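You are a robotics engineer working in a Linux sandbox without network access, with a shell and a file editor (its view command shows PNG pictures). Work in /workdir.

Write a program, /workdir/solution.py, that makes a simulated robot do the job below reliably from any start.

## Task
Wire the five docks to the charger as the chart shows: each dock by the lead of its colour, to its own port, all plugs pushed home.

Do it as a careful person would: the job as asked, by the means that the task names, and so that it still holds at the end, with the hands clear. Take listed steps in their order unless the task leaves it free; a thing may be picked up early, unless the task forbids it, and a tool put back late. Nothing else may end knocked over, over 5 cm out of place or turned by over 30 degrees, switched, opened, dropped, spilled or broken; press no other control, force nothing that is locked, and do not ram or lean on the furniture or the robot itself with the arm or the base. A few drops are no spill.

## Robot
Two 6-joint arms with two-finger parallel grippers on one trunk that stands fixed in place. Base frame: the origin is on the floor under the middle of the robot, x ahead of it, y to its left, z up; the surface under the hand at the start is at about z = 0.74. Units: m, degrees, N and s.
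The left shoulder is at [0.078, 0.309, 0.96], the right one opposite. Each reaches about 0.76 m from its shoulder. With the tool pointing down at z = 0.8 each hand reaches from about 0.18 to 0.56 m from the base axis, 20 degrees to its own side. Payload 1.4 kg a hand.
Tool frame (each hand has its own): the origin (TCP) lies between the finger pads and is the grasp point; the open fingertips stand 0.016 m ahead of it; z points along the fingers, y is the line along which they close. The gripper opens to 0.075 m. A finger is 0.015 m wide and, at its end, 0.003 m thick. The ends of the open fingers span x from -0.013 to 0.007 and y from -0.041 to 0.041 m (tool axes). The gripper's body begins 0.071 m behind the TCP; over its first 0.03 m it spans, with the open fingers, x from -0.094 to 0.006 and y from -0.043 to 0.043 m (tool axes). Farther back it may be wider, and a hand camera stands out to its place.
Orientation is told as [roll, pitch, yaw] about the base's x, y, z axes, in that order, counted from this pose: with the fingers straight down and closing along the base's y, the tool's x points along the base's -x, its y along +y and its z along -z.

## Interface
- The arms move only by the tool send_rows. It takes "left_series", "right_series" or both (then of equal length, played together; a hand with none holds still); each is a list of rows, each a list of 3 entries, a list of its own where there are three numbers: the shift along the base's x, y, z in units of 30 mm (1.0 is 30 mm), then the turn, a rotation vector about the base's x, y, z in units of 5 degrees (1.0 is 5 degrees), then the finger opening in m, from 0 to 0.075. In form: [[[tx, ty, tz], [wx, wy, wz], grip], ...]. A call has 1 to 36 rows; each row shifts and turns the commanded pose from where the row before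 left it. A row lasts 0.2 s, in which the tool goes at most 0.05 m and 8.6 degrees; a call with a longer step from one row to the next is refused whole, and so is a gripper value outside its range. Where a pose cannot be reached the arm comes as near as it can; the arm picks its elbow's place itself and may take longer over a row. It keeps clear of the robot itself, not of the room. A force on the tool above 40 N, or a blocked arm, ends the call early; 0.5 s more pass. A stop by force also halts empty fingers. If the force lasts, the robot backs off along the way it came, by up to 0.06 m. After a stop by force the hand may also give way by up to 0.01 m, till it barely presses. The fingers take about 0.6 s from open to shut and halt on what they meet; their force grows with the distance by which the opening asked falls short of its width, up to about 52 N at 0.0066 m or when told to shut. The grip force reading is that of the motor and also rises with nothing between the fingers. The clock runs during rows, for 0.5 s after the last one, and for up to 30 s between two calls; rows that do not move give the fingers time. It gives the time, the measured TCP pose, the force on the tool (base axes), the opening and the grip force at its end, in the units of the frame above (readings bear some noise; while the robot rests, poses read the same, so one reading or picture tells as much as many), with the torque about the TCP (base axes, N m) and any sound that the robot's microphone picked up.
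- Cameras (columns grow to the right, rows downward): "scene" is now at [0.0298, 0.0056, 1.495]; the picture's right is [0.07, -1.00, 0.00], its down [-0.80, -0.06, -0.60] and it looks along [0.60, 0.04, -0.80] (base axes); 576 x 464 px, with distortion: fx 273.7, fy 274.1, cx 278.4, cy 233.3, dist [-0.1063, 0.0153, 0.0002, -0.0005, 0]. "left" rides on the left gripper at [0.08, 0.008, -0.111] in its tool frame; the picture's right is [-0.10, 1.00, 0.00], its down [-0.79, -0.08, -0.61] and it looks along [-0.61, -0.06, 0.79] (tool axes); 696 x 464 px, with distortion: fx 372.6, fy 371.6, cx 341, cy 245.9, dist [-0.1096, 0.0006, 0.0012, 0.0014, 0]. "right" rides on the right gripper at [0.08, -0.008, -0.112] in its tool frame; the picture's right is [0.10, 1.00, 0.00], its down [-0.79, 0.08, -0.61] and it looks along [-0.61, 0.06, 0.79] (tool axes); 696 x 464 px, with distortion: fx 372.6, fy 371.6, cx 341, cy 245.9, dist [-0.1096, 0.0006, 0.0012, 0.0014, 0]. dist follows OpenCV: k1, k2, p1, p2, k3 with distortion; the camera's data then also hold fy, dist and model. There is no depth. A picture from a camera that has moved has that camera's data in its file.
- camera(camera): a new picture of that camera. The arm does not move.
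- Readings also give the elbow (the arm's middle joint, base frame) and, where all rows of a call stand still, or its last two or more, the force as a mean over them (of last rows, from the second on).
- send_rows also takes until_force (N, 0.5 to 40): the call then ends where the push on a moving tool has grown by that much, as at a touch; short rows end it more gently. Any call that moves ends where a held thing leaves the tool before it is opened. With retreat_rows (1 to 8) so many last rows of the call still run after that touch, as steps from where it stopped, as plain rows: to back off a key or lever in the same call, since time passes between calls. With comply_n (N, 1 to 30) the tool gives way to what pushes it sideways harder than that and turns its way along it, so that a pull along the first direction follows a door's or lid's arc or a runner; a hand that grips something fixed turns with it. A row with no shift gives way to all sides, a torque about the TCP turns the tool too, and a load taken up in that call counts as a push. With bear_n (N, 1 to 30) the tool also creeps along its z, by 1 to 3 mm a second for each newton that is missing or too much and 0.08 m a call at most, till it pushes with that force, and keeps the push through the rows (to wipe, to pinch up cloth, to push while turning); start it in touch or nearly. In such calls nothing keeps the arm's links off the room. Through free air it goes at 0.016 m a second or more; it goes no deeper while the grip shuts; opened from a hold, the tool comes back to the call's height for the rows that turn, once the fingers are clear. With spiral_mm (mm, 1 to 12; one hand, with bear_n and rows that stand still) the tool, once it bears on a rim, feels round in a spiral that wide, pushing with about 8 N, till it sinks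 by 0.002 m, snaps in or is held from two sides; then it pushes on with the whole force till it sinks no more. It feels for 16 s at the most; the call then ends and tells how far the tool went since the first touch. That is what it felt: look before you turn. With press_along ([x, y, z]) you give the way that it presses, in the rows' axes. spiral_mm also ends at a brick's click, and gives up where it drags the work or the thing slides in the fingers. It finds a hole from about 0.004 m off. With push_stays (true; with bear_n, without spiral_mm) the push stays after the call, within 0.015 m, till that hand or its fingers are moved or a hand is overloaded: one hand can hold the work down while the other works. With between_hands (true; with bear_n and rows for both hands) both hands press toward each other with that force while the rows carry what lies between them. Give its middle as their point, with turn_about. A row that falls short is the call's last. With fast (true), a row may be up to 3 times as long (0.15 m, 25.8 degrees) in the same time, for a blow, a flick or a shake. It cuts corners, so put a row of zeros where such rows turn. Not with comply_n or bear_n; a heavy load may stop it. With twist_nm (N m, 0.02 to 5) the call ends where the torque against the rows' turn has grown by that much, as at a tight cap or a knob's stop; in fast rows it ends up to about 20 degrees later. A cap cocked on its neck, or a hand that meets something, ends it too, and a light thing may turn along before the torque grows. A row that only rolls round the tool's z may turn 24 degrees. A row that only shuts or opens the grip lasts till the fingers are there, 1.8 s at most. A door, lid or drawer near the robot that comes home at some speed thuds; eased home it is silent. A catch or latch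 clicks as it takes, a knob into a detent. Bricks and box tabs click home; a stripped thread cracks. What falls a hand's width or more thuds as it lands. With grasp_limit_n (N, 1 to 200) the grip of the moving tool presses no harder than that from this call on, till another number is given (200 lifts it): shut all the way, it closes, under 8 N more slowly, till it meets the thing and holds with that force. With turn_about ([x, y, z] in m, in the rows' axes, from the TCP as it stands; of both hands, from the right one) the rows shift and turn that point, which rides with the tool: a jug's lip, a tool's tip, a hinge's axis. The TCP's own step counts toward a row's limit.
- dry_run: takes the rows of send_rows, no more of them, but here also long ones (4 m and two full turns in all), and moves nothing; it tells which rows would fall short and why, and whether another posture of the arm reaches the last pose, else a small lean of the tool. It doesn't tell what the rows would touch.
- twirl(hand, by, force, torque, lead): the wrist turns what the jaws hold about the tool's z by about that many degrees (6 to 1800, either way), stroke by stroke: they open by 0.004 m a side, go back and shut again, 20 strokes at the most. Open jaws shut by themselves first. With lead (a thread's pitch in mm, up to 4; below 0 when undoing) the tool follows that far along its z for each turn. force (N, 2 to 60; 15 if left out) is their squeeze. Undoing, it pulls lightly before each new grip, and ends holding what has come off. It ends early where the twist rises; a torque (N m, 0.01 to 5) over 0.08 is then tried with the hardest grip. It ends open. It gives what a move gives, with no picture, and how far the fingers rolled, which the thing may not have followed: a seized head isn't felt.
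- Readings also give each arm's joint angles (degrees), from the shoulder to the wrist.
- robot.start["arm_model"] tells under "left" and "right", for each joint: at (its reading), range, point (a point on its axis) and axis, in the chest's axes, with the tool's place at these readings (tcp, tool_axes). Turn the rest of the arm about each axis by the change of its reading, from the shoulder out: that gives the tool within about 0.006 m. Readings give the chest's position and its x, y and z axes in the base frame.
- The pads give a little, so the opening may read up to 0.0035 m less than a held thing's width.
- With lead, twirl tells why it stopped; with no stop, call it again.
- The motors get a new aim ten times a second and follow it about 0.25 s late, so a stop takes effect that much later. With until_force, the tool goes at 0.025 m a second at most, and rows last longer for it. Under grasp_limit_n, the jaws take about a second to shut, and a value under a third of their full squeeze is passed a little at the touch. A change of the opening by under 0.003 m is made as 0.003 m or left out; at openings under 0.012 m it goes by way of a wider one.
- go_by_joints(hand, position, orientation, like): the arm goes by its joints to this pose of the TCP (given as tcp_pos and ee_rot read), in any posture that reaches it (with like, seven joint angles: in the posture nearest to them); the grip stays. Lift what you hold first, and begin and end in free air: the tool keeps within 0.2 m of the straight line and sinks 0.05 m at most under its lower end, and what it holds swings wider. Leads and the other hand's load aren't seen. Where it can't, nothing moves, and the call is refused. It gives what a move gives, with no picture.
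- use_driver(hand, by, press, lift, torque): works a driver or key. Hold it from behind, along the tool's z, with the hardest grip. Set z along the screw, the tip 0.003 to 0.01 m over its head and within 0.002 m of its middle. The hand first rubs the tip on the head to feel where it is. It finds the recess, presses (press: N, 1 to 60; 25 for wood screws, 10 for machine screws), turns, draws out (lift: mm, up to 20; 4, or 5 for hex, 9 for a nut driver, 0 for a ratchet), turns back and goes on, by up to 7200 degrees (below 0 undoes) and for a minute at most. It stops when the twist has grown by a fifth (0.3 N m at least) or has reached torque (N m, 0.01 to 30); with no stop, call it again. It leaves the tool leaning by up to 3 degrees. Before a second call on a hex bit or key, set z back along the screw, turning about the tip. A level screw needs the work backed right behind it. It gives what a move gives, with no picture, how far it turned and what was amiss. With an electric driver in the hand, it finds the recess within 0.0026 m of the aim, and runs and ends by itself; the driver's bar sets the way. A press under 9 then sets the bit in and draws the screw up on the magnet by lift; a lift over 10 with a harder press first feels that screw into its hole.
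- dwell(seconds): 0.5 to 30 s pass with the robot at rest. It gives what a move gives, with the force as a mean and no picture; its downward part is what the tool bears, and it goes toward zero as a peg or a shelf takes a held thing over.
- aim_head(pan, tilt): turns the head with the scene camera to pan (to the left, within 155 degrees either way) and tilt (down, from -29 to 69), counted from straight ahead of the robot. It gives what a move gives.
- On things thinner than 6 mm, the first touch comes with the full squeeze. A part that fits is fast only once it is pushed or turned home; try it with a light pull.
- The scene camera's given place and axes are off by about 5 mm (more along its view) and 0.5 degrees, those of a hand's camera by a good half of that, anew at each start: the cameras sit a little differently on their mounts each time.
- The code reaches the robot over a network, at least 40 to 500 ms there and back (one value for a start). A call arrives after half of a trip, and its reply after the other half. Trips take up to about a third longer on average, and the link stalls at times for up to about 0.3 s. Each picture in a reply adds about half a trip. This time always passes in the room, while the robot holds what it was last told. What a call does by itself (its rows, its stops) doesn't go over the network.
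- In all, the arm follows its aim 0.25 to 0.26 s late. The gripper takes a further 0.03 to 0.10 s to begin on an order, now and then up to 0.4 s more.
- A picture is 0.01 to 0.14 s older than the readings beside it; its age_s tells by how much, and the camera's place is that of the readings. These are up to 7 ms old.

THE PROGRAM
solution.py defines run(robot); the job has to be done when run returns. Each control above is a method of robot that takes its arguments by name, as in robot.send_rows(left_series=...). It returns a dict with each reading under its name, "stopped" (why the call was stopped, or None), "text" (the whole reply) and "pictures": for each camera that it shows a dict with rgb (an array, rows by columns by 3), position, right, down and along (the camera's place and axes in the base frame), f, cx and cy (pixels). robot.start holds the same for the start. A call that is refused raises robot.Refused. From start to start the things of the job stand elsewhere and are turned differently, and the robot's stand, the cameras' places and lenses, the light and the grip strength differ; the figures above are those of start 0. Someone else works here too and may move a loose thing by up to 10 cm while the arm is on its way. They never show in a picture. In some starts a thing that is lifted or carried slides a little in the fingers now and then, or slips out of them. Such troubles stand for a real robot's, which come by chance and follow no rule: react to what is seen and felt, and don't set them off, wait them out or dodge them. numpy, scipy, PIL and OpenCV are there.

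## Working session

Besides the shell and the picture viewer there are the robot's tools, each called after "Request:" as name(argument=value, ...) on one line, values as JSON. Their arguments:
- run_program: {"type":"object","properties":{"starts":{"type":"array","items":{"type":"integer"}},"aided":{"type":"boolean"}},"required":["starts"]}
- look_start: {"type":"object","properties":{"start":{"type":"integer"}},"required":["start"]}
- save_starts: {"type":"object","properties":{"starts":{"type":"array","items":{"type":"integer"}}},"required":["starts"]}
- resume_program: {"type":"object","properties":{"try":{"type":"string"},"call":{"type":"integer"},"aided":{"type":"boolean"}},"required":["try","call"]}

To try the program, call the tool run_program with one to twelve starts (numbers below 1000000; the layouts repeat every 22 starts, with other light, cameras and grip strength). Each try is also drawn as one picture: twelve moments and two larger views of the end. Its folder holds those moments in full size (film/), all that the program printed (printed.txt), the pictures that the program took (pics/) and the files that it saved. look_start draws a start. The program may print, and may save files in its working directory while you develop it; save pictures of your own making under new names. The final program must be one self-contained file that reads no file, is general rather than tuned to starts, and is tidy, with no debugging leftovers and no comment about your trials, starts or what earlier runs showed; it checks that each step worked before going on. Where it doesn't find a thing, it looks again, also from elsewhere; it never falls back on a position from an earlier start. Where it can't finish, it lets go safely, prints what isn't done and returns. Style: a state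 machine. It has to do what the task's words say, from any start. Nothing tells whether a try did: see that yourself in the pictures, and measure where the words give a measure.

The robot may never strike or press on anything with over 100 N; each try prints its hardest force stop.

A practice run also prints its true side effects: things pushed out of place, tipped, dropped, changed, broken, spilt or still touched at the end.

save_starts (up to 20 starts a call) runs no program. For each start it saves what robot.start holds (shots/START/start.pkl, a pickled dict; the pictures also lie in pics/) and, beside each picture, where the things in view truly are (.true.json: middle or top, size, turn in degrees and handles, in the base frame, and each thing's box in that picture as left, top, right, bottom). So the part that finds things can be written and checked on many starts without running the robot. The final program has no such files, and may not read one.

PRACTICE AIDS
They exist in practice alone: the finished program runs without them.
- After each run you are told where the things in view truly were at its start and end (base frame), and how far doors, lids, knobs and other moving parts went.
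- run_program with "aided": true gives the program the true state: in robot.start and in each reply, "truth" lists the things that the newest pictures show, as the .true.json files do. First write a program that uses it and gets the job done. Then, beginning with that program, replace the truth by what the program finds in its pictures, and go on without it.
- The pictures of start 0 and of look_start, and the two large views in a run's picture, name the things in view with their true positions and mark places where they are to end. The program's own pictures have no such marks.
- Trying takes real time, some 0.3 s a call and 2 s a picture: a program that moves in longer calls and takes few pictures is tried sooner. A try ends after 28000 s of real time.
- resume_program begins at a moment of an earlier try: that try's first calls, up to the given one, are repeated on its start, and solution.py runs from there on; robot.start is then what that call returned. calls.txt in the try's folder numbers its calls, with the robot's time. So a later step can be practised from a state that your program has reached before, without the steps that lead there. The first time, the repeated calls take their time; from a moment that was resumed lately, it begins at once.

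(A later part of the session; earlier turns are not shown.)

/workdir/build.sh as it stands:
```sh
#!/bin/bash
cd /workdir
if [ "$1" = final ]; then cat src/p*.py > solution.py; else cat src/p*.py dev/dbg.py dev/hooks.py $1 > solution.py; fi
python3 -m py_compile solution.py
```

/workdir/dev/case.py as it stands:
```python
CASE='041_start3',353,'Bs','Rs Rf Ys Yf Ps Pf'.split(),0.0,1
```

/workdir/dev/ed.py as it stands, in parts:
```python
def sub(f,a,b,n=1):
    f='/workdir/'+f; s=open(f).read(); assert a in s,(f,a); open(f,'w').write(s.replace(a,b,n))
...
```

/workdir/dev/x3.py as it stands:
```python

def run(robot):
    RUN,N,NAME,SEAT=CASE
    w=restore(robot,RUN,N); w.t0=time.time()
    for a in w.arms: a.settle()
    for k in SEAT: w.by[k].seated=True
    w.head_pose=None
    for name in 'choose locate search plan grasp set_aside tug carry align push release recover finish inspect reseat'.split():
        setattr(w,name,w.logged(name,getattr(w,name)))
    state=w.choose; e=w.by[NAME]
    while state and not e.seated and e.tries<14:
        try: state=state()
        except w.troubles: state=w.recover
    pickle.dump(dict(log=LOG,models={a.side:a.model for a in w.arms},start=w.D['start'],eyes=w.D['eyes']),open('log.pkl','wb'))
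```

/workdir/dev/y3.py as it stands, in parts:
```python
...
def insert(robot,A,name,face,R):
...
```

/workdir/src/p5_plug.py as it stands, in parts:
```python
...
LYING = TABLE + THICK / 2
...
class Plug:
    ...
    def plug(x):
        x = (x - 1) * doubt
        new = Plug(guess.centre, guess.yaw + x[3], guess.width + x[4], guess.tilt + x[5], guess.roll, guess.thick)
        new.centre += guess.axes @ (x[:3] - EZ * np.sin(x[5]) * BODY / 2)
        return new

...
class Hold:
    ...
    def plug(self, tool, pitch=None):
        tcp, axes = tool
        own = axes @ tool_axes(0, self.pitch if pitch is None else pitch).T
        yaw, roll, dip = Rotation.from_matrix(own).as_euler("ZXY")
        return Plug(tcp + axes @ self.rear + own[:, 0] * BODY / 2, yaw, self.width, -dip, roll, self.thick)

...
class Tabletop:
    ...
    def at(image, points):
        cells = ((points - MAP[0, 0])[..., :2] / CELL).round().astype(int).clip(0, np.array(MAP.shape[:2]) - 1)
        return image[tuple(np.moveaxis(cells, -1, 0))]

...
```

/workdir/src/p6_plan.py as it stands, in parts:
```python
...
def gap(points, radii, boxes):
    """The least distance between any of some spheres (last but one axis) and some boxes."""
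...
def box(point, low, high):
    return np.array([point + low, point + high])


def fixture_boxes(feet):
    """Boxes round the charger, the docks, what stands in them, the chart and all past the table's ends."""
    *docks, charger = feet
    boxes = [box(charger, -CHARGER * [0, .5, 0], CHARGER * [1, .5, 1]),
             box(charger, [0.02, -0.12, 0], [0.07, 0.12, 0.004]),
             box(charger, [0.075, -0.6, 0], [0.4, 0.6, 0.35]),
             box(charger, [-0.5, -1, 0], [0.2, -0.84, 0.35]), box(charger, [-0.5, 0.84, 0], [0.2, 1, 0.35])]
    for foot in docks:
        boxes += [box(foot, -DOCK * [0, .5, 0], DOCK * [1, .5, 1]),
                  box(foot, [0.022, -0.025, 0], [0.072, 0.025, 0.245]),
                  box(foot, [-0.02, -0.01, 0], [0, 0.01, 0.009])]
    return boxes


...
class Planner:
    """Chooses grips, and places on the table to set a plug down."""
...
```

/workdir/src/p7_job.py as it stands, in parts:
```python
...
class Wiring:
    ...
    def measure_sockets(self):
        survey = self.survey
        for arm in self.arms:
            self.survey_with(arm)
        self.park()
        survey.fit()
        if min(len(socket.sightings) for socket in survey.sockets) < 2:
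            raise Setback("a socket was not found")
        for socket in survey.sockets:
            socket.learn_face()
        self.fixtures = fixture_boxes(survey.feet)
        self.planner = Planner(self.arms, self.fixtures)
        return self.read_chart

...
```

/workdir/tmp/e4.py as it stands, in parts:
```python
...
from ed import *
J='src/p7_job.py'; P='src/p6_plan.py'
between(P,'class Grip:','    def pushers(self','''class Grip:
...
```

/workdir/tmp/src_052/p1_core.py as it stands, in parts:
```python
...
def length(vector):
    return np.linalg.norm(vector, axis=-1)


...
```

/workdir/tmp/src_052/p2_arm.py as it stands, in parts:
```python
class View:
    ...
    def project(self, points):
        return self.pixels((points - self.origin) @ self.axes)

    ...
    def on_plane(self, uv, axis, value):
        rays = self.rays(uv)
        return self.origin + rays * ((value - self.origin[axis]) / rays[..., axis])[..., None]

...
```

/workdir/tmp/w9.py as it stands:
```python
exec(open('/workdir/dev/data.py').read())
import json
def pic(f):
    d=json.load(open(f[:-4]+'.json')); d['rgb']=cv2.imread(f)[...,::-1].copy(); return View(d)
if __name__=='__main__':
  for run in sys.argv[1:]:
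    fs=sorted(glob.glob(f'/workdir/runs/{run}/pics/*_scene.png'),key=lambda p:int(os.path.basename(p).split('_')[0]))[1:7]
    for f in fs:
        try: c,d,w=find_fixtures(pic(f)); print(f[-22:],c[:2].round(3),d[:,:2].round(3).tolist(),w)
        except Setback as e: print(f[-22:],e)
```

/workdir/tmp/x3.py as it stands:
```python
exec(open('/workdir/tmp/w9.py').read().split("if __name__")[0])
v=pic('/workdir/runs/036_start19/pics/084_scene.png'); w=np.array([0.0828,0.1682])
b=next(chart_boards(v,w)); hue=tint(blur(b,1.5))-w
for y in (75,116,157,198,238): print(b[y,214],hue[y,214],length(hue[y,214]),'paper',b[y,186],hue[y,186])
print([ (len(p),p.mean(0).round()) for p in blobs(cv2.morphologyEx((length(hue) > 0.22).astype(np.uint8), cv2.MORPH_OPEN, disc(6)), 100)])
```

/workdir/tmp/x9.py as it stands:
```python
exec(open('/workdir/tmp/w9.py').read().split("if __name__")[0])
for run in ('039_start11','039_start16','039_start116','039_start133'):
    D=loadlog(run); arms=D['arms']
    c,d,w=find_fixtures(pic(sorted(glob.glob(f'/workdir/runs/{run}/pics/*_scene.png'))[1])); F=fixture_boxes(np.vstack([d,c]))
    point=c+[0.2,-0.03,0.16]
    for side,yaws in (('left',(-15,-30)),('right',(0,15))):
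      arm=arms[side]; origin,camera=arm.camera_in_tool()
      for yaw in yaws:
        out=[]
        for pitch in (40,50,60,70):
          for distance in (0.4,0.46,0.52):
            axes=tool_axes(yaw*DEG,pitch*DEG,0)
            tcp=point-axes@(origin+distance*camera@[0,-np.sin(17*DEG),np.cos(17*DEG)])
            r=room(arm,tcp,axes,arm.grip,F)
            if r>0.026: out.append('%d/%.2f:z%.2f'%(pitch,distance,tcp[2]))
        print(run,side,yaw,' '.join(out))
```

```bash
cd /workdir && diff -r tmp/src_052 src; cat dev/ed.py; ls runs | tail -30; cat dev/x9.py
```

```text
diff -r tmp/src_052/p4_hand.py src/p4_hand.py
77a78,79
>         mouth = self.face[58:63, self.face.shape[1] // 2:].mean(0)
>         self.round = self.in_dock and mouth[9:12].mean() < mouth[:3].mean() / 2
diff -r tmp/src_052/p5_plug.py src/p5_plug.py
55,56c55,56
<     def __init__(self, centre, yaw, width, tilt=0.0, roll=0.0):
<         self.centre, self.width = np.array(centre, float), width
---
>     def __init__(self, centre, yaw, width, tilt=0.0, roll=0.0, thick=THICK):
>         self.centre, self.width, self.thick = np.array(centre, float), width, thick
93c93
<         half = np.array([BODY, self.width, THICK]) / 2
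---
>         half = np.array([BODY, self.width, self.thick]) / 2
125c125
<         new = Plug(guess.centre, guess.yaw + x[3], guess.width + x[4], guess.tilt + x[5], guess.roll)
---
>         new = Plug(guess.centre, guess.yaw + x[3], guess.width + x[4], guess.tilt + x[5], guess.roll, guess.thick)
144c144
<     edge = EX * (BODY / 2 - 0.001) + EZ * (THICK / 2 + RISES[:, None, None]) + EY * across
---
>     edge = EX * (BODY / 2 - 0.001) + EZ * (plug.thick / 2 + RISES[:, None, None]) + EY * across
165c165
<         self.rear, self.width = (plug.rear - tcp) @ axes * [1, 0, 1], plug.width
---
>         self.rear, self.width, self.thick = (plug.rear - tcp) @ axes * [1, 0, 1], plug.width, plug.thick
173c173
<         return Plug(tcp + axes @ self.rear + own[:, 0] * BODY / 2, yaw, self.width, -dip, roll)
---
>         return Plug(tcp + axes @ self.rear + own[:, 0] * BODY / 2, yaw, self.width, -dip, roll, self.thick)
296a297,305
> 
>     def free_end(self, lead, last_place, other_end):
>         """Where a plug that does not show is: past the table's edge, covered in its place or at its cord's end."""
>         cord = self.cord(lead)
>         brink = cord[self.at(self.inland, cord) < 0.012]
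>         if not len(cord) or (not len(brink) and last_place is not None and length(cord - last_place).min() < 0.04):
>             return None
>         points = brink if len(brink) else cord
>         return points[length(points - other_end).argmax()]
diff -r tmp/src_052/p7_job.py src/p7_job.py
33,34c33,34
<         self.crossed = self.told_apart = False
<         self.tries = self.fumbles = self.reseats = self.tows = 0
---
>         self.crossed = self.told_apart = self.seen = self.tug_failed = self.on_side = False
>         self.tries = self.fumbles = self.reseats = self.tows = self.tips = 0
40c40,41
<         return Plug(self.socket.point - EX * BODY / 2, 0, WIDTH[self.kind])
---
>         width, thick = (THICK, WIDTH[self.kind]) if self.on_side else (WIDTH[self.kind], THICK)
>         return Plug(self.socket.point - EX * BODY / 2, 0, width, thick=thick)
57c58
<     def on_its_side(self):
---
>     def needs_tipping(self):
89c90
<         self.inspected = False
---
>         self.inspected = self.towing = False
228d228
<         self.looks = 0
240c240
<         seen, cord = self.table.plugs[flat.lead] + [None, None], self.table.cord(flat.lead)
---
>         seen = self.table.plugs[flat.lead] + [None, None]
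243,244c243,245
<             if plug is None and len(cord) and (end.plug is None or length(cord - end.place).min() > 0.04):
<                 plug = Plug(cord[length(cord - end.other.place).argmax()], 0, WIDTH[end.kind])
---
>             point = None if plug else self.table.free_end(end.lead, end.plug and end.place, end.other.place)
>             if point is not None:
>                 plug = Plug(point, bearing(point - end.other.place), WIDTH[end.kind])
259c260
<         self.table = Tabletop(self.survey.place_head(self.head_view(self.looks)), self.eyes["head"], self.fixed())
---
>         self.table = Tabletop(self.survey.place_head(self.head_view(0)), self.eyes["head"], self.fixed())
267a269
>             self.towing = self.end.needs_tow
279,280c281,284
<         plugs = [plug for plug in plugs_in_view(view, eye.cover(view, end.lead), near, reach)
<                  if not end.other.seated or length(plug.centre - end.other.place) > 0.05]
---
>         plugs = plugs_in_view(view, eye.cover(view, end.lead), near, reach)
>         if end.other.seated:
>             plugs = [plug for plug in plugs if length(view.project(plug.centre) - view.project(end.other.place)) > 30
>                      and gap(plug.centre[None], 0, self.fixtures[:1] + self.fixtures[5::3]) > 0]
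286c290,291
<                 end.plug, self.around = plug, Surroundings(view, eye.masks(view), end.lead, plug)
---
>                 end.plug, end.seen = plug, True
>                 self.around = Surroundings(view, eye.masks(view), end.lead, plug)
297c302
<         guess = end.plug
---
>         guess, end.seen = end.plug, False
301c306
<                     if grip.can_push and grip.arm in pushers and not end.needs_tow][:1]
---
>                     if grip.can_push and grip.arm in pushers and not self.towing][:1]
313d317
<         self.looks += 1
329c333
<         if end.needs_tow:
---
>         if self.towing:
338c342
<         swing = 0.5 * (60 * DEG - abs(wrap(HEADINGS - end.plug.yaw))).clip(0) * end.on_its_side
---
>         swing = 0.5 * (60 * DEG - abs(wrap(HEADINGS - end.plug.yaw))).clip(0) * end.needs_tipping
345c349
<         if end.kind == "flat" != end.plug.kind and not end.on_its_side:
---
>         if end.kind == "flat" != end.plug.kind and not end.needs_tipping:
351c355
<         if end.fumbles % 3 == 0 or (around.covered and end.fumbles % 3 == 1):
---
>         if end.fumbles % 3 == 0 or (around.covered and not end.tug_failed):
352a357
>         end.tug_failed = False
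355,356c360,361
<         awkward = end.on_its_side or end.fumbles > 1 or (around.flanked and len(end.stages) < 3)
<         if direct and not end.needs_tow and not (steep and awkward):
---
>         awkward = end.needs_tipping or end.fumbles > 1 or (around.flanked and len(end.stages) < 3)
>         if direct and not self.towing and not (steep and awkward):
359,360c364,365
<         cost = self.stage_cost()
<         for sense in (-np.sign(end.roll), np.sign(end.roll), 0) if end.on_its_side else (0,):
---
>         cost, first = self.stage_cost(), np.sign(end.roll) * (1 if end.tips % 2 else -1)
>         for sense in (first, -first, 0) if end.needs_tipping else (0,):
398c403
<         if felt == "on its side":
---
>         if felt == "on its side" and not end.socket.round:
431,432c436,437
<         rolled = felt in ("on an edge", "on its side")
<         if felt != end.kind and not (rolled and self.stage):
---
>         rolled, end.on_side = felt in ("on an edge", "on its side"), felt == "on its side"
>         if felt != end.kind and not (end.on_side and end.socket.round) and not (rolled and self.stage):
435c440
<         end.plug, plug.width = plug, WIDTH[end.kind]
---
>         end.plug, plug.width, plug.thick = plug, end.home.width, end.home.thick
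462,464c467,468
<         if self.tip_sense and end.on_its_side:
<             way, end.roll = self.grip.tipping(stage, self.tip_sense, self.fixed()), -self.tip_sense * MOST_LEAN
<         towing = end.needs_tow
---
>         if self.tip_sense and end.needs_tipping:
>             way, end.roll, end.tips = self.grip.tipping(stage, self.tip_sense, self.fixed()), 0.0, end.tips + 1
467,469c471,473
<         end.tows += towing
<         end.stages += [stage.centre] * (not towing)
<         return self.choose if towing or end.tries >= MOST_TRIES else self.locate
---
>         end.tows += self.towing
>         end.stages += [stage.centre] * (not self.towing)
>         return self.choose if self.towing or end.tries >= MOST_TRIES else self.locate
481a486,487
>             if self.table.at(self.table.inland, piece.centre) < 0.015:
>                 continue
485c491
<             slack = max(length(piece.centre - end.other.place), 0.25) if end.other.seated else np.inf
---
>             slack = max(length(piece.centre - end.other.place), 0.25 * end.seen) if end.other.seated else np.inf
500a507
>         end.tug_failed = True
520c527
<         end.fumbles = 0
---
>         end.fumbles, end.tug_failed = 0, False
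685c692,693
<                     self.end, end.plug = end, Plug(end.home.centre - EX * out, 0, WIDTH[end.kind])
---
>                     self.end, end.plug = end, end.home
>                     end.plug.centre[0] -= out
def sub(f,a,b,n=1):
    f='/workdir/'+f; s=open(f).read(); assert a in s,(f,a); open(f,'w').write(s.replace(a,b,n))
def between(f,a,b,new):
    f='/workdir/'+f; s=open(f).read(); i=s.index(a); j=s.index(b,i+1) if b else len(s); open(f,'w').write(s[:i]+new+s[j:])
041_start1
041_start14
041_start16
041_start17
041_start19
041_start3
041_start8
041_start9
042_start8
043_start8
044_start8
045_start8
046_start3
047_start3
048_start8
049_start8
050_start8
051_start3
052_start220
052_start223
052_start224
052_start226
052_start227
052_start228
052_start229
052_start234
052_start235
052_start236
052_start237
052_start239

def run(robot):
    global SIDEWAYS
    RUN,N,NAME,SEAT,SIDEWAYS,TUGS=CASE
    w=restore(robot,RUN,N)
    for a in w.arms: a.settle()
    for k in SEAT: w.by[k].seated=True
    w.head_pose=None; e=w.by[NAME]
    def H(tag):
        w.park(); w.choose(); w.end=e; o=[]
        for x in (e,e.other):
            t=TR(w,x); o.append((t['centre'],t['yaw'],t['tilt']-90,round((t['foot_top_z'][1]-t['foot_top_z'][0])*1e3)))
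        say('##',tag,w.robot.n,*o)
    H('start')
    for k in range(TUGS):
        try:
            w.end=e; w.locate(); say('  ',[k for k,v in w.around.__dict__.items() if v]); w.end=e; w.tug()
        except Setback as s: say('  ',s); w.let_go()
        H(k)
    for name in 'choose locate search plan grasp set_aside tug carry align push release recover finish inspect reseat'.split():
        setattr(w,name,w.logged(name,getattr(w,name)))
    for x in w.ends:
        if x is not e: x.tries=MOST_TRIES
    state=w.choose
    while state and not e.seated and e.tries<12:
        try: state=state()
        except w.troubles: state=w.recover
    pickle.dump(dict(log=LOG,models={a.side:a.model for a in w.arms},start=w.D['start'],eyes=w.D['eyes']),open('log.pkl','wb'))
```

```bash
cd /workdir && python3 - <<'E'
import sys; sys.path.insert(0,'dev')
from ed import *
sub('src/p7_job.py','''            plugs = [plug for plug in plugs if length(view.project(plug.centre) - view.project(end.other.place)) > 30
                     and gap(plug.centre[None], 0, self.fixtures[:1] + self.fixtures[5::3]) > 0]
''','''            twin = np.array([end.other.place, view.on_plane(view.project(end.other.place), 2, LYING)])
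            plugs = [plug for plug in plugs if length(plug.centre - twin).min() > 0.045]
''')
sub('src/p7_job.py','''        self.planner = Planner(self.arms, self.fixtures)''','''        self.planner = Planner(self.arms, self.fixtures)''')
E
grep -n "forearm" -B3 -A3 runs/052_start227/printed.txt | head -40; grep -n -i "forearm\|outside" runs/052_*/*.txt | head; python3 dev/brief.py 052_start227 250 300 -v | head -60
```

```text
7-grasp: the fingers closed to 0.0 m on the red lead's dock plug
8-grasp: the fingers closed to 0.0 m on the red lead's dock plug
9-grasp: the fingers closed to 0.0 m on the red lead's dock plug
10:grasp: the right arm stopped: stopped in row 5 (right hand): the arm was blocked (forearm on something outside); the commanded pose is now the measured one
11-grasp: the fingers closed to 0.0 m on the red lead's dock plug
12-the red lead's dock plug is home
13-the yellow lead's dock plug is home
runs/052_start227/printed.txt:10:grasp: the right arm stopped: stopped in row 5 (right hand): the arm was blocked (forearm on something outside); the commanded pose is now the measured one
runs/052_start227/say.txt:174:STOP stopped in row 5 (right hand): the arm was blocked (forearm on something outside); the commanded pose is now the measured one
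runs/052_start227/say.txt:175:!! SETBACK the right arm stopped: stopped in row 5 (right hand): the arm was blocked (forearm on something outside); the commanded pose is now the measured one

Rs #251 at [0.405 -0.569] yaw -60 w 11.3 |err [3 3 -1] yaw -45 ttilt 0 h13 plan#253 grip right 28 stage [0.315 -0.6] -75 tip-1 grasp#253 land [-0.1 -0 -0.2] ROLL on its side 90 low 0.01 at [0.404 -0.57] yaw -60 w 13.0 |err [3 1 -38] yaw 164 ttilt 0 h14 width 0.0099 set_aside#259
Rs #263 at [0.319 -0.6] yaw -83 w 12.3 |err [2 3 -1] yaw -0 ttilt -1 plan#265 grip right 43 roll38 grasp#265 land [3.5 -5.7 4.9] !! SETBACK the fingers closed to 0.0 m on Rs low 0.07 at [0.317 -0.601] yaw -84 w 13.2 |err [-0 -8 5] yaw -2 ttilt -1 width 0.0 recover#270 choose#272
Rs #274 at [0.328 -0.601] yaw -82 w 12.3 |err [2 3 -1] yaw -0 ttilt -1 plan#276 grip right 0 stage [0.345 -0.54] -75 grasp#276 STOP r5 r the arm was blocked (forearm on something outside) !! SETBACK the right arm stopped: r5 r the arm was blocked (forearm on something outside) recover#278 choose#279
Rs #281 at [0.328 -0.601] yaw -82 w 12.3 |err [2 3 -1] yaw -0 ttilt -1 plan#283 tug#283 piece [0.321 -0.532] right 0 to [0.33 -0.45] land [-3.8 1 0.9] choose#293
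Rs #295 at [0.33 -0.52] yaw -92 w 12.4 |err [1 3 -1] yaw -0 ttilt -1 plan#297 grip right 43 roll38 grasp#297 land [5.8 -5 -0.6] fixed !! SETBACK the fingers closed to 0.0 m on Rs low 0.05 at [0.328 -0.52] yaw -92 w 13.2 |err [-5 -16 4] yaw -13 ttilt -1 width 0.0
```

```bash
cd /workdir && ls runs/052_start227 runs/052_start227/film | head -40; sed -n 274,280p runs/052_start227/calls.txt | cut -c1-400; sed -n 165,180p runs/052_start227/say.txt; cat tmp/hv.py
```

```text
runs/052_start227:
calls.txt
film
film.png
log.pkl
pics
printed.txt
say.txt
solution.py

runs/052_start227/film:
00_0s.png
01_99s.png
02_244s.png
03_524s.png
04_719s.png
05_1008s.png
06_1320s.png
07_1401s.png
08_1515s.png
09_1723s.png
10_1988s.png
11_2231s.png
274 610.9 s camera
275 614.8 s send_rows
276 614.9 s camera
277 619.8 s send_rows
278 621.4 s send_rows
279 622.1 s go_by_joints
280 626.1 s send_rows
!! SETBACK the fingers closed to 0.0 m on the red lead's dock plug
    low 0.07 at [ 0.317 -0.601] yaw -84 w 13.2 |err [-0. -8.  5.] yaw -2 ttilt -1 width 0.0
-- recover #270 t=602 Rs
-- choose #272 t=606 Rs
-- locate #274 t=611 Rs
    at [ 0.328 -0.601] yaw -82 w 12.3 |err [ 2.  3. -1.] yaw -0 ttilt -1
-- plan #276 t=615 Rs
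    grip right 0   stage [ 0.345 -0.54 ] -75  
-- grasp #276 t=615 Rs
STOP stopped in row 5 (right hand): the arm was blocked (forearm on something outside); the commanded pose is now the measured one
!! SETBACK the right arm stopped: stopped in row 5 (right hand): the arm was blocked (forearm on something outside); the commanded pose is now the measured one
-- recover #278 t=621 Rs
-- choose #279 t=622 Rs
-- locate #281 t=626 Rs
    at [ 0.328 -0.601] yaw -82 w 12.3 |err [ 2.  3. -1.] yaw -0 ttilt -1
-- plan #283 t=630 Rs
# hv.py COLS RUN:n,n  head views nearest to these calls, cropped
exec(open('/workdir/dev/data.py').read())
ims=[];lab=[]
for arg in sys.argv[2:]:
  run,ns=arg.split(':')
  H=[r for r in pickle.load(open(f'/workdir/runs/{run}/log.pkl','rb'))['log'] if r['what']=='head']
  if '-' in ns:
    a,b=map(int,ns.split('-')); rs=[r for r in H if a<=r['n']<=b]
  else: rs=[min(H,key=lambda r:abs(r['n']-int(n))) for n in ns.split(',')]
  for r in rs:
    im=cv2.imdecode(r['view']['rgb'],1)[...,::-1]
    ims.append(cv2.resize(im[195:365,0:576],None,fx=1.5,fy=1.5,interpolation=cv2.INTER_CUBIC)); lab.append('%s %d'%(run[4:],r['n']))
sheet(ims,int(sys.argv[1]),'/workdir/tmp/a.png',lab)
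```

View /workdir/runs/052_start227/film.png

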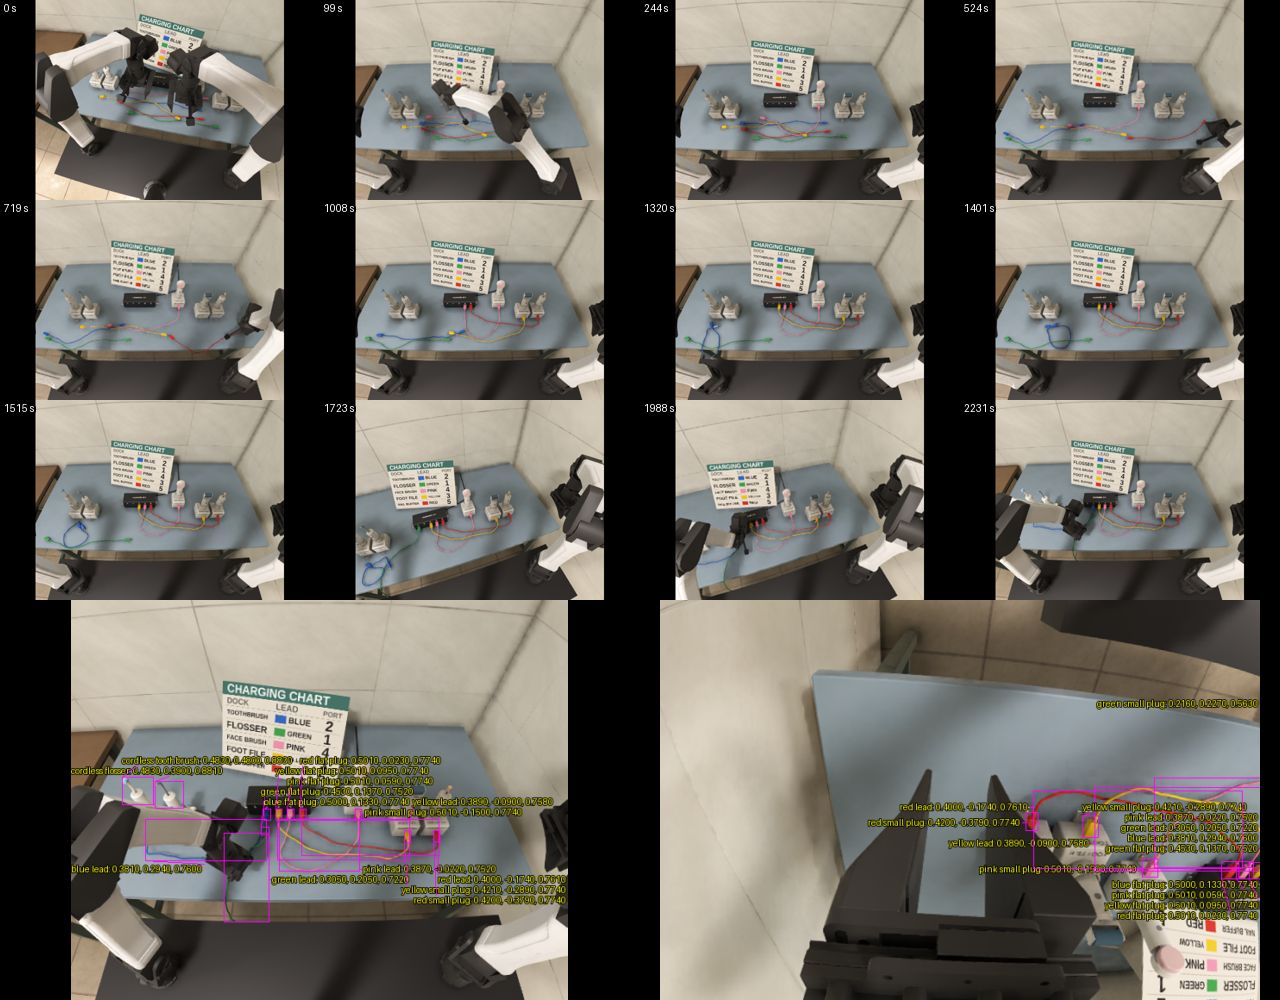

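```bash
cd /workdir && python3 - <<'E'
import sys; sys.path.insert(0,'dev')
from ed import *
sub('src/p6_plan.py','''box(charger, [-0.5, -1, 0], [0.2, -0.84, 0.35]), box(charger, [-0.5, 0.84, 0], [0.2, 1, 0.35])]''','''box(charger, [-0.5, -1, 0], [0.2, -0.81, 1]), box(charger, [-0.5, 0.84, 0], [0.2, 1, 0.35])]''')
open('dev/case.py','w').write("CASE='052_start220',352,'Gf','Rs Rf Ys Yf Ps Pf Bs Bf Gs'.split()\n")
E
./build.sh "dev/resume.py dev/x3.py dev/case.py"; awk 'length>120{print FILENAME": "FNR}' src/*.py; sed -n 348,356p runs/052_start220/calls.txt; python3 dev/brief.py 052_start220 330 400
```

```text
348 806.9 s send_rows
349 808.0 s send_rows
350 810.3 s send_rows
351 812.3 s send_rows
352 816.1 s send_rows
353 816.3 s camera
354 819.7 s send_rows
355 819.8 s camera
356 822.1 s send_rows
 align#337 [-0.2 3.3] [-0.5 1.1] [0.8 0.7] push *snap
Gf #353 notseen near [0.36 0.54] true [0.37, 0.697, 0.727] notseen near [0.36 0.54] true [0.37, 0.697, 0.727] search#357 notseen near [0.43 -0.55] true [0.37, 0.697, 0.727] notseen near [0.43 -0.35] true [0.37, 0.697, 0.727] notseen near [0.43 -0.15] true [0.37, 0.697, 0.727] notseen near [0.43 0.05] true [0.37, 0.697, 0.727]
Gf #369 notseen near [0.52 0.3] true [0.37, 0.697, 0.727] notseen near [0.52 0.3] true [0.37, 0.697, 0.727] search#373 tug#373 piece [0.388 0.323] left -12 to [0.345 0.42] land [0.7 1 2.3] fixed *pop *thud, thud inspect#385 Rs 0.02 0.7 Ys 0.02 0.5 Ps 0.02 1.7 Ps 0.04 1.3 Rf 0.01 -0.1 Pf 0.03 -2.4 Yf 0.01 -0.6 Bf 0.01 -0.1 Gs 0.89 inf OUT Bs 0.06 1.1 Gs 0.90 inf OUT Bs 0.04 0.6 
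```

Request:
resume_program(try="052_start220", call=352, aided=true)

```text
start 220: the program ran to its end; ended at 1029 s after 92 calls; force stops 0; side effects: none; picture: runs/053_start220/film.png
truly, at the start (base frame, m): blue lead middle [0.449, -0.026, 0.743]; blue flat plug middle [0.45, 0.218, 0.745], turned -1.0 degrees; blue small plug middle [0.456, -0.27, 0.746], turned -178.0 degrees; green lead middle [0.451, -0.186, 0.744]; green flat plug middle [0.519, 0.048, 0.746], turned -17.0 degrees; green small plug middle [0.393, -0.422, 0.745], turned 166.0 degrees; pink lead middle [0.514, -0.037, 0.742]; pink flat plug middle [0.516, 0.209, 0.745], turned 0.0 degrees; pink small plug middle [0.511, -0.283, 0.745], turned 180.0 degrees; yellow lead middle [0.332, -0.012, 0.742]; yellow flat plug middle [0.344, 0.234, 0.745], turned -3.0 degrees; yellow small plug middle [0.32, -0.258, 0.745], turned 177.0 degrees; red lead middle [0.389, -0.079, 0.742]; red flat plug middle [0.402, 0.167, 0.745], turned -3.0 degrees; red small plug middle [0.377, -0.323, 0.745], turned 177.0 degrees; cordless foot file middle [0.533, -0.39, 0.86], turned -90.0 degrees
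truly, at the end (base frame, m): blue lead middle [0.455, 0.215, 0.752]; blue flat plug middle [0.551, 0.031, 0.774], turned 90.0 degrees; green lead middle [0.394, 0.168, 0.761]; green flat plug middle [0.551, 0.067, 0.774], turned -90.0 degrees; green small plug middle [0.47, 0.29, 0.774], turned -90.0 degrees; pink lead middle [0.43, -0.134, 0.753]; pink flat plug middle [0.551, -0.041, 0.774], turned -90.0 degrees; pink small plug middle [0.55, -0.25, 0.774], turned -90.0 degrees; yellow lead middle [0.441, -0.191, 0.757]; yellow flat plug middle [0.551, -0.005, 0.774], turned -90.0 degrees; yellow small plug middle [0.471, -0.39, 0.774], turned -90.0 degrees; red lead middle [0.452, -0.274, 0.761]; red flat plug middle [0.551, -0.077, 0.774], turned -89.0 degrees; red small plug middle [0.47, -0.48, 0.774], turned -91.0 degrees; charging chart middle [0.779, 0.055, 0.873], turned -85.0 degrees; cordless face brush middle [0.613, -0.25, 0.865], turned -90.0 degrees
the green lead's charger plug is home
```

```bash
cd /workdir; python3 dev/brief.py 053_start220 -v | head -30; python3 - <<'E'
open('dev/case.py','w').write("CASE='052_start227',916,'Gs','Rs Rf Ys Yf Ps Pf Bs Bf Gf'.split()\n")
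E
./build.sh "dev/resume.py dev/x3.py dev/case.py"; sed -n 912,920p runs/052_start227/calls.txt
```

```text
 choose#354
Gf #356 at [0.36 0.695] yaw 97 w 13.8 |err [-1 11 18] yaw 11 ttilt -32 h36 plan#358 grip left 28 stage [0.375 0.6] 45 tip-1 grasp#358 !! SETBACK Gf does not lie where it was seen low 0.40 at [0.363 0.696] yaw 83 w 9.3 |err [-2 7 10] yaw -3 ttilt -32 h36 width 0.029 recover#361 choose#362
Gf #364 at [0.36 0.695] yaw 97 w 13.8 |err [-1 10 18] yaw 11 ttilt -32 h36 plan#366 grip left 28 stage [0.375 0.6] 45 tip-1 grasp#366 !! SETBACK Gf does not lie where it was seen low 0.39 at [0.363 0.695] yaw 83 w 9.2 |err [-2 7 9] yaw -3 ttilt -32 h36 width 0.029 recover#369 choose#370
Gf #372 at [0.36 0.695] yaw 97 w 13.8 |err [-1 11 18] yaw 11 ttilt -32 h36 plan#374 tug#374 piece [0.368 0.625] left 0 to [0.36 0.54] land [-0.1 -0.6 4.5] fixed !! SETBACK the fingers closed to 0.0 m on the cord of Gf recover#380 choose#382
Gf #384 at [0.362 0.695] yaw 98 w 13.7 |err [-0 11 19] yaw 10 ttilt -33 h36 plan#386 grip left 28 stage [0.375 0.6] 45 tip-1 grasp#386 !! SETBACK Gf does not lie where it was seen low 0.40 at [0.364 0.696] yaw 84 w 9.0 |err [-2 8 10] yaw -4 ttilt -33 h36 width 0.029 recover#389 choose#390
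Gf #392 at [0.361 0.695] yaw 98 w 13.6 |err [-0 11 19] yaw 10 ttilt -33 h36 plan#394 grip left 28 stage [0.375 0.6] 45 tip-1 grasp#394 !! SETBACK Gf does not lie where it was seen low 0.40 at [0.364 0.696] yaw 83 w 9.1 |err [-2 7 10] yaw -5 ttilt -33 h36 width 0.029 recover#397 choose#398
Gf #400 at [0.361 0.695] yaw 98 w 13.7 |err [-0 11 20] yaw 10 ttilt -33 h36 plan#402 tug#402 piece [0.37 0.648] left 0 to [0.39 0.57] land [-5.1 -2.5 1.6] choose#412
Gf #414 at [0.38 0.637] yaw 67 w 16.3 |err [0 4 0] yaw 0 ttilt 0 plan#416 grip left 28 stage [0.375 0.6] 45 tip-1 grasp#416 land [-0.8 0.5 -1.1] low 0.01 at [0.379 0.637] yaw 67 w 17.0 |err [1 3 -36] yaw 0 ttilt 0 width 0.016 set_aside#422
Gf #426 at [0.376 0.601] yaw 43 w 16.3 |err [-1 4 0] yaw 0 ttilt 0 plan#428 grip left 43 grasp#428 land [-0.1 -0.3 -0.5] low 0.03 at [0.375 0.601] yaw 43 w 17.0 |err [-3 4 -39] yaw 1 ttilt 0 width 0.016 carry#434 hold #436 0.06 [10.2 0.1 4.5] lp 43 tilt 0 true 1 align#436 hold #439 0.06 [10.2 0.1 4.5] lp 44 tilt 0 true 1 miss [-0.4 0.1] true [1 -1 0.4] shift [0.4 0] score 0.83 push#439 *snap release#441 
912 1987.7 s send_rows
913 1988.9 s send_rows
914 1990.3 s send_rows
915 1992.3 s send_rows
916 1997.1 s send_rows
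917 1997.2 s camera
918 2001.3 s send_rows
919 2001.4 s camera
920 2003.6 s send_rows
```

```bash
cd /workdir && python3 - <<'E'
import sys; sys.path.insert(0,'dev')
from ed import *
sub('src/p7_job.py','''        if end.fumbles % 3 == 0 or (around.covered and not end.tug_failed):
''','''        overhangs = self.table.at(self.table.inland, end.place) < 0.006
        if end.fumbles % 3 == 0 or ((around.covered or overhangs) and not end.tug_failed):
''')
E
./build.sh "dev/resume.py dev/x3.py dev/case.py"
```

```text
(no output)
```

Request:
resume_program(try="052_start227", call=916, aided=true)

```text
start 227: the program ran to its end; ended at 2253 s after 126 calls; force stops 0; side effects: none; picture: runs/054_start227/film.png
truly, at the start (base frame, m): blue lead middle [0.403, 0.07, 0.742]; blue flat plug middle [0.403, 0.316, 0.745], turned 0.0 degrees; blue small plug middle [0.403, -0.176, 0.745], turned -180.0 degrees; green lead middle [0.309, -0.032, 0.742]; green flat plug middle [0.308, 0.214, 0.745], turned 1.0 degrees; green small plug middle [0.315, -0.277, 0.745], turned -179.0 degrees; pink lead middle [0.467, 0.037, 0.742]; pink flat plug middle [0.446, 0.282, 0.745], turned 5.0 degrees; pink small plug middle [0.487, -0.209, 0.745], turned -175.0 degrees; yellow lead middle [0.38, 0.178, 0.744]; yellow flat plug middle [0.375, 0.422, 0.745], turned 4.0 degrees; yellow small plug middle [0.329, -0.055, 0.745], turned 155.0 degrees; red lead middle [0.332, 0.057, 0.748]; red flat plug middle [0.361, 0.298, 0.748], turned 57.0 degrees; red small plug middle [0.347, -0.186, 0.746], turned -128.0 degrees; cordless flosser middle [0.483, 0.39, 0.881], turned -90.0 degrees
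truly, at the end (base frame, m): blue lead middle [0.38, 0.296, 0.759]; blue flat plug middle [0.501, 0.131, 0.775], turned -90.0 degrees; blue small plug middle [0.421, 0.48, 0.774], turned -89.0 degrees; green lead middle [0.325, 0.17, 0.736]; green flat plug middle [0.5, 0.166, 0.773], turned -86.0 degrees; green small plug middle [0.213, 0.157, 0.599], turned 112.0 degrees; pink lead middle [0.387, -0.022, 0.752]; pink flat plug middle [0.501, 0.059, 0.774], turned -90.0 degrees; pink small plug middle [0.501, -0.15, 0.774], turned -90.0 degrees; yellow lead middle [0.389, -0.09, 0.758]; yellow flat plug middle [0.501, 0.095, 0.774], turned -89.0 degrees; yellow small plug middle [0.421, -0.289, 0.774], turned -92.0 degrees; red lead middle [0.4, -0.174, 0.761]; red flat plug middle [0.501, 0.023, 0.774], turned -89.0 degrees; red small plug middle [0.42, -0.379, 0.774], turned -92.0 degrees; cordless flosser middle [0.483, 0.39, 0.881], turned -90.0 degrees
```

```bash
cd /workdir && python3 dev/brief.py 054_start227 -v | head -30; python3 tmp/hv.py 2 054_start227:900-1100
```

```text
 choose#918
Gs #920 notseen near [0.24 0.28] true [0.213, 0.287, 0.556] notseen near [0.24 0.28] true [0.213, 0.287, 0.556] search#924 notseen near [0.38 -0.45] true [0.213, 0.287, 0.556] notseen near [0.38 -0.25] true [0.213, 0.287, 0.556] notseen near [0.38 -0.05] true [0.213, 0.287, 0.556] notseen near [0.38 0.15] true [0.213, 0.287, 0.556] notseen near [0.38 0.35] true [0.213, 0.287, 0.556] notseen near [0.38 0.55] true [0.213, 0.287, 0.556] tug#938 piece [0.31 0.26] left 0 to [0.39 0.24] land [-0.9 0.1 0.5] choose#948
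Gs #950 notseen near [0.24 0.25] true [0.214, 0.251, 0.555] notseen near [0.24 0.25] true [0.214, 0.251, 0.555] search#954 notseen near [0.38 -0.45] true [0.214, 0.251, 0.555] notseen near [0.38 -0.25] true [0.214, 0.251, 0.555] notseen near [0.38 -0.05] true [0.214, 0.251, 0.555] notseen near [0.38 0.15] true [0.214, 0.251, 0.555] notseen near [0.38 0.35] true [0.214, 0.251, 0.555] notseen near [0.38 0.55] true [0.214, 0.251, 0.555] tug#968 piece [0.293 0.245] left 0 to [0.36 0.18] land [-0.9 -0.9 -0.2] choose#978
Gs #980 notseen near [0.24 0.21] true [0.215, 0.204, 0.568] notseen near [0.24 0.21] true [0.215, 0.204, 0.568] search#984 notseen near [0.38 -0.45] true [0.215, 0.204, 0.568] notseen near [0.38 -0.25] true [0.215, 0.204, 0.568] notseen near [0.38 -0.05] true [0.215, 0.204, 0.568] notseen near [0.38 0.15] true [0.215, 0.204, 0.568] notseen near [0.38 0.35] true [0.215, 0.204, 0.568] notseen near [0.38 0.55] true [0.215, 0.204, 0.568] tug#998 piece [0.305 0.207] left 0 to [0.375 0.15] land [-1.7 0.8 -0.3] choose#1008
Gs #1010 notseen near [0.24 0.17] true [0.214, 0.169, 0.597] notseen near [0.24 0.17] true [0.214, 0.169, 0.597] notseen near [0.24 0.17] true [0.214, 0.169, 0.597] notseen near [0.24 0.17] true [0.214, 0.169, 0.597] search#1019 notseen near [0.38 -0.45] true [0.214, 0.169, 0.597] notseen near [0.38 -0.25] true [0.214, 0.169, 0.597] notseen near [0.38 -0.05] true [0.214, 0.169, 0.597] notseen near [0.38 0.15] true [0.214, 0.169, 0.597] notseen near [0.38 0.35] true [0.214, 0.169, 0.597] notseen near [0.38 0.55] true [0.214, 0.169, 0.597] tug#1032 piece [0.308 0.176] left 0 to [0.375 0.15] land [-0.1 -0.4 -0.3] choose#1042 TIME LIMIT 
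```

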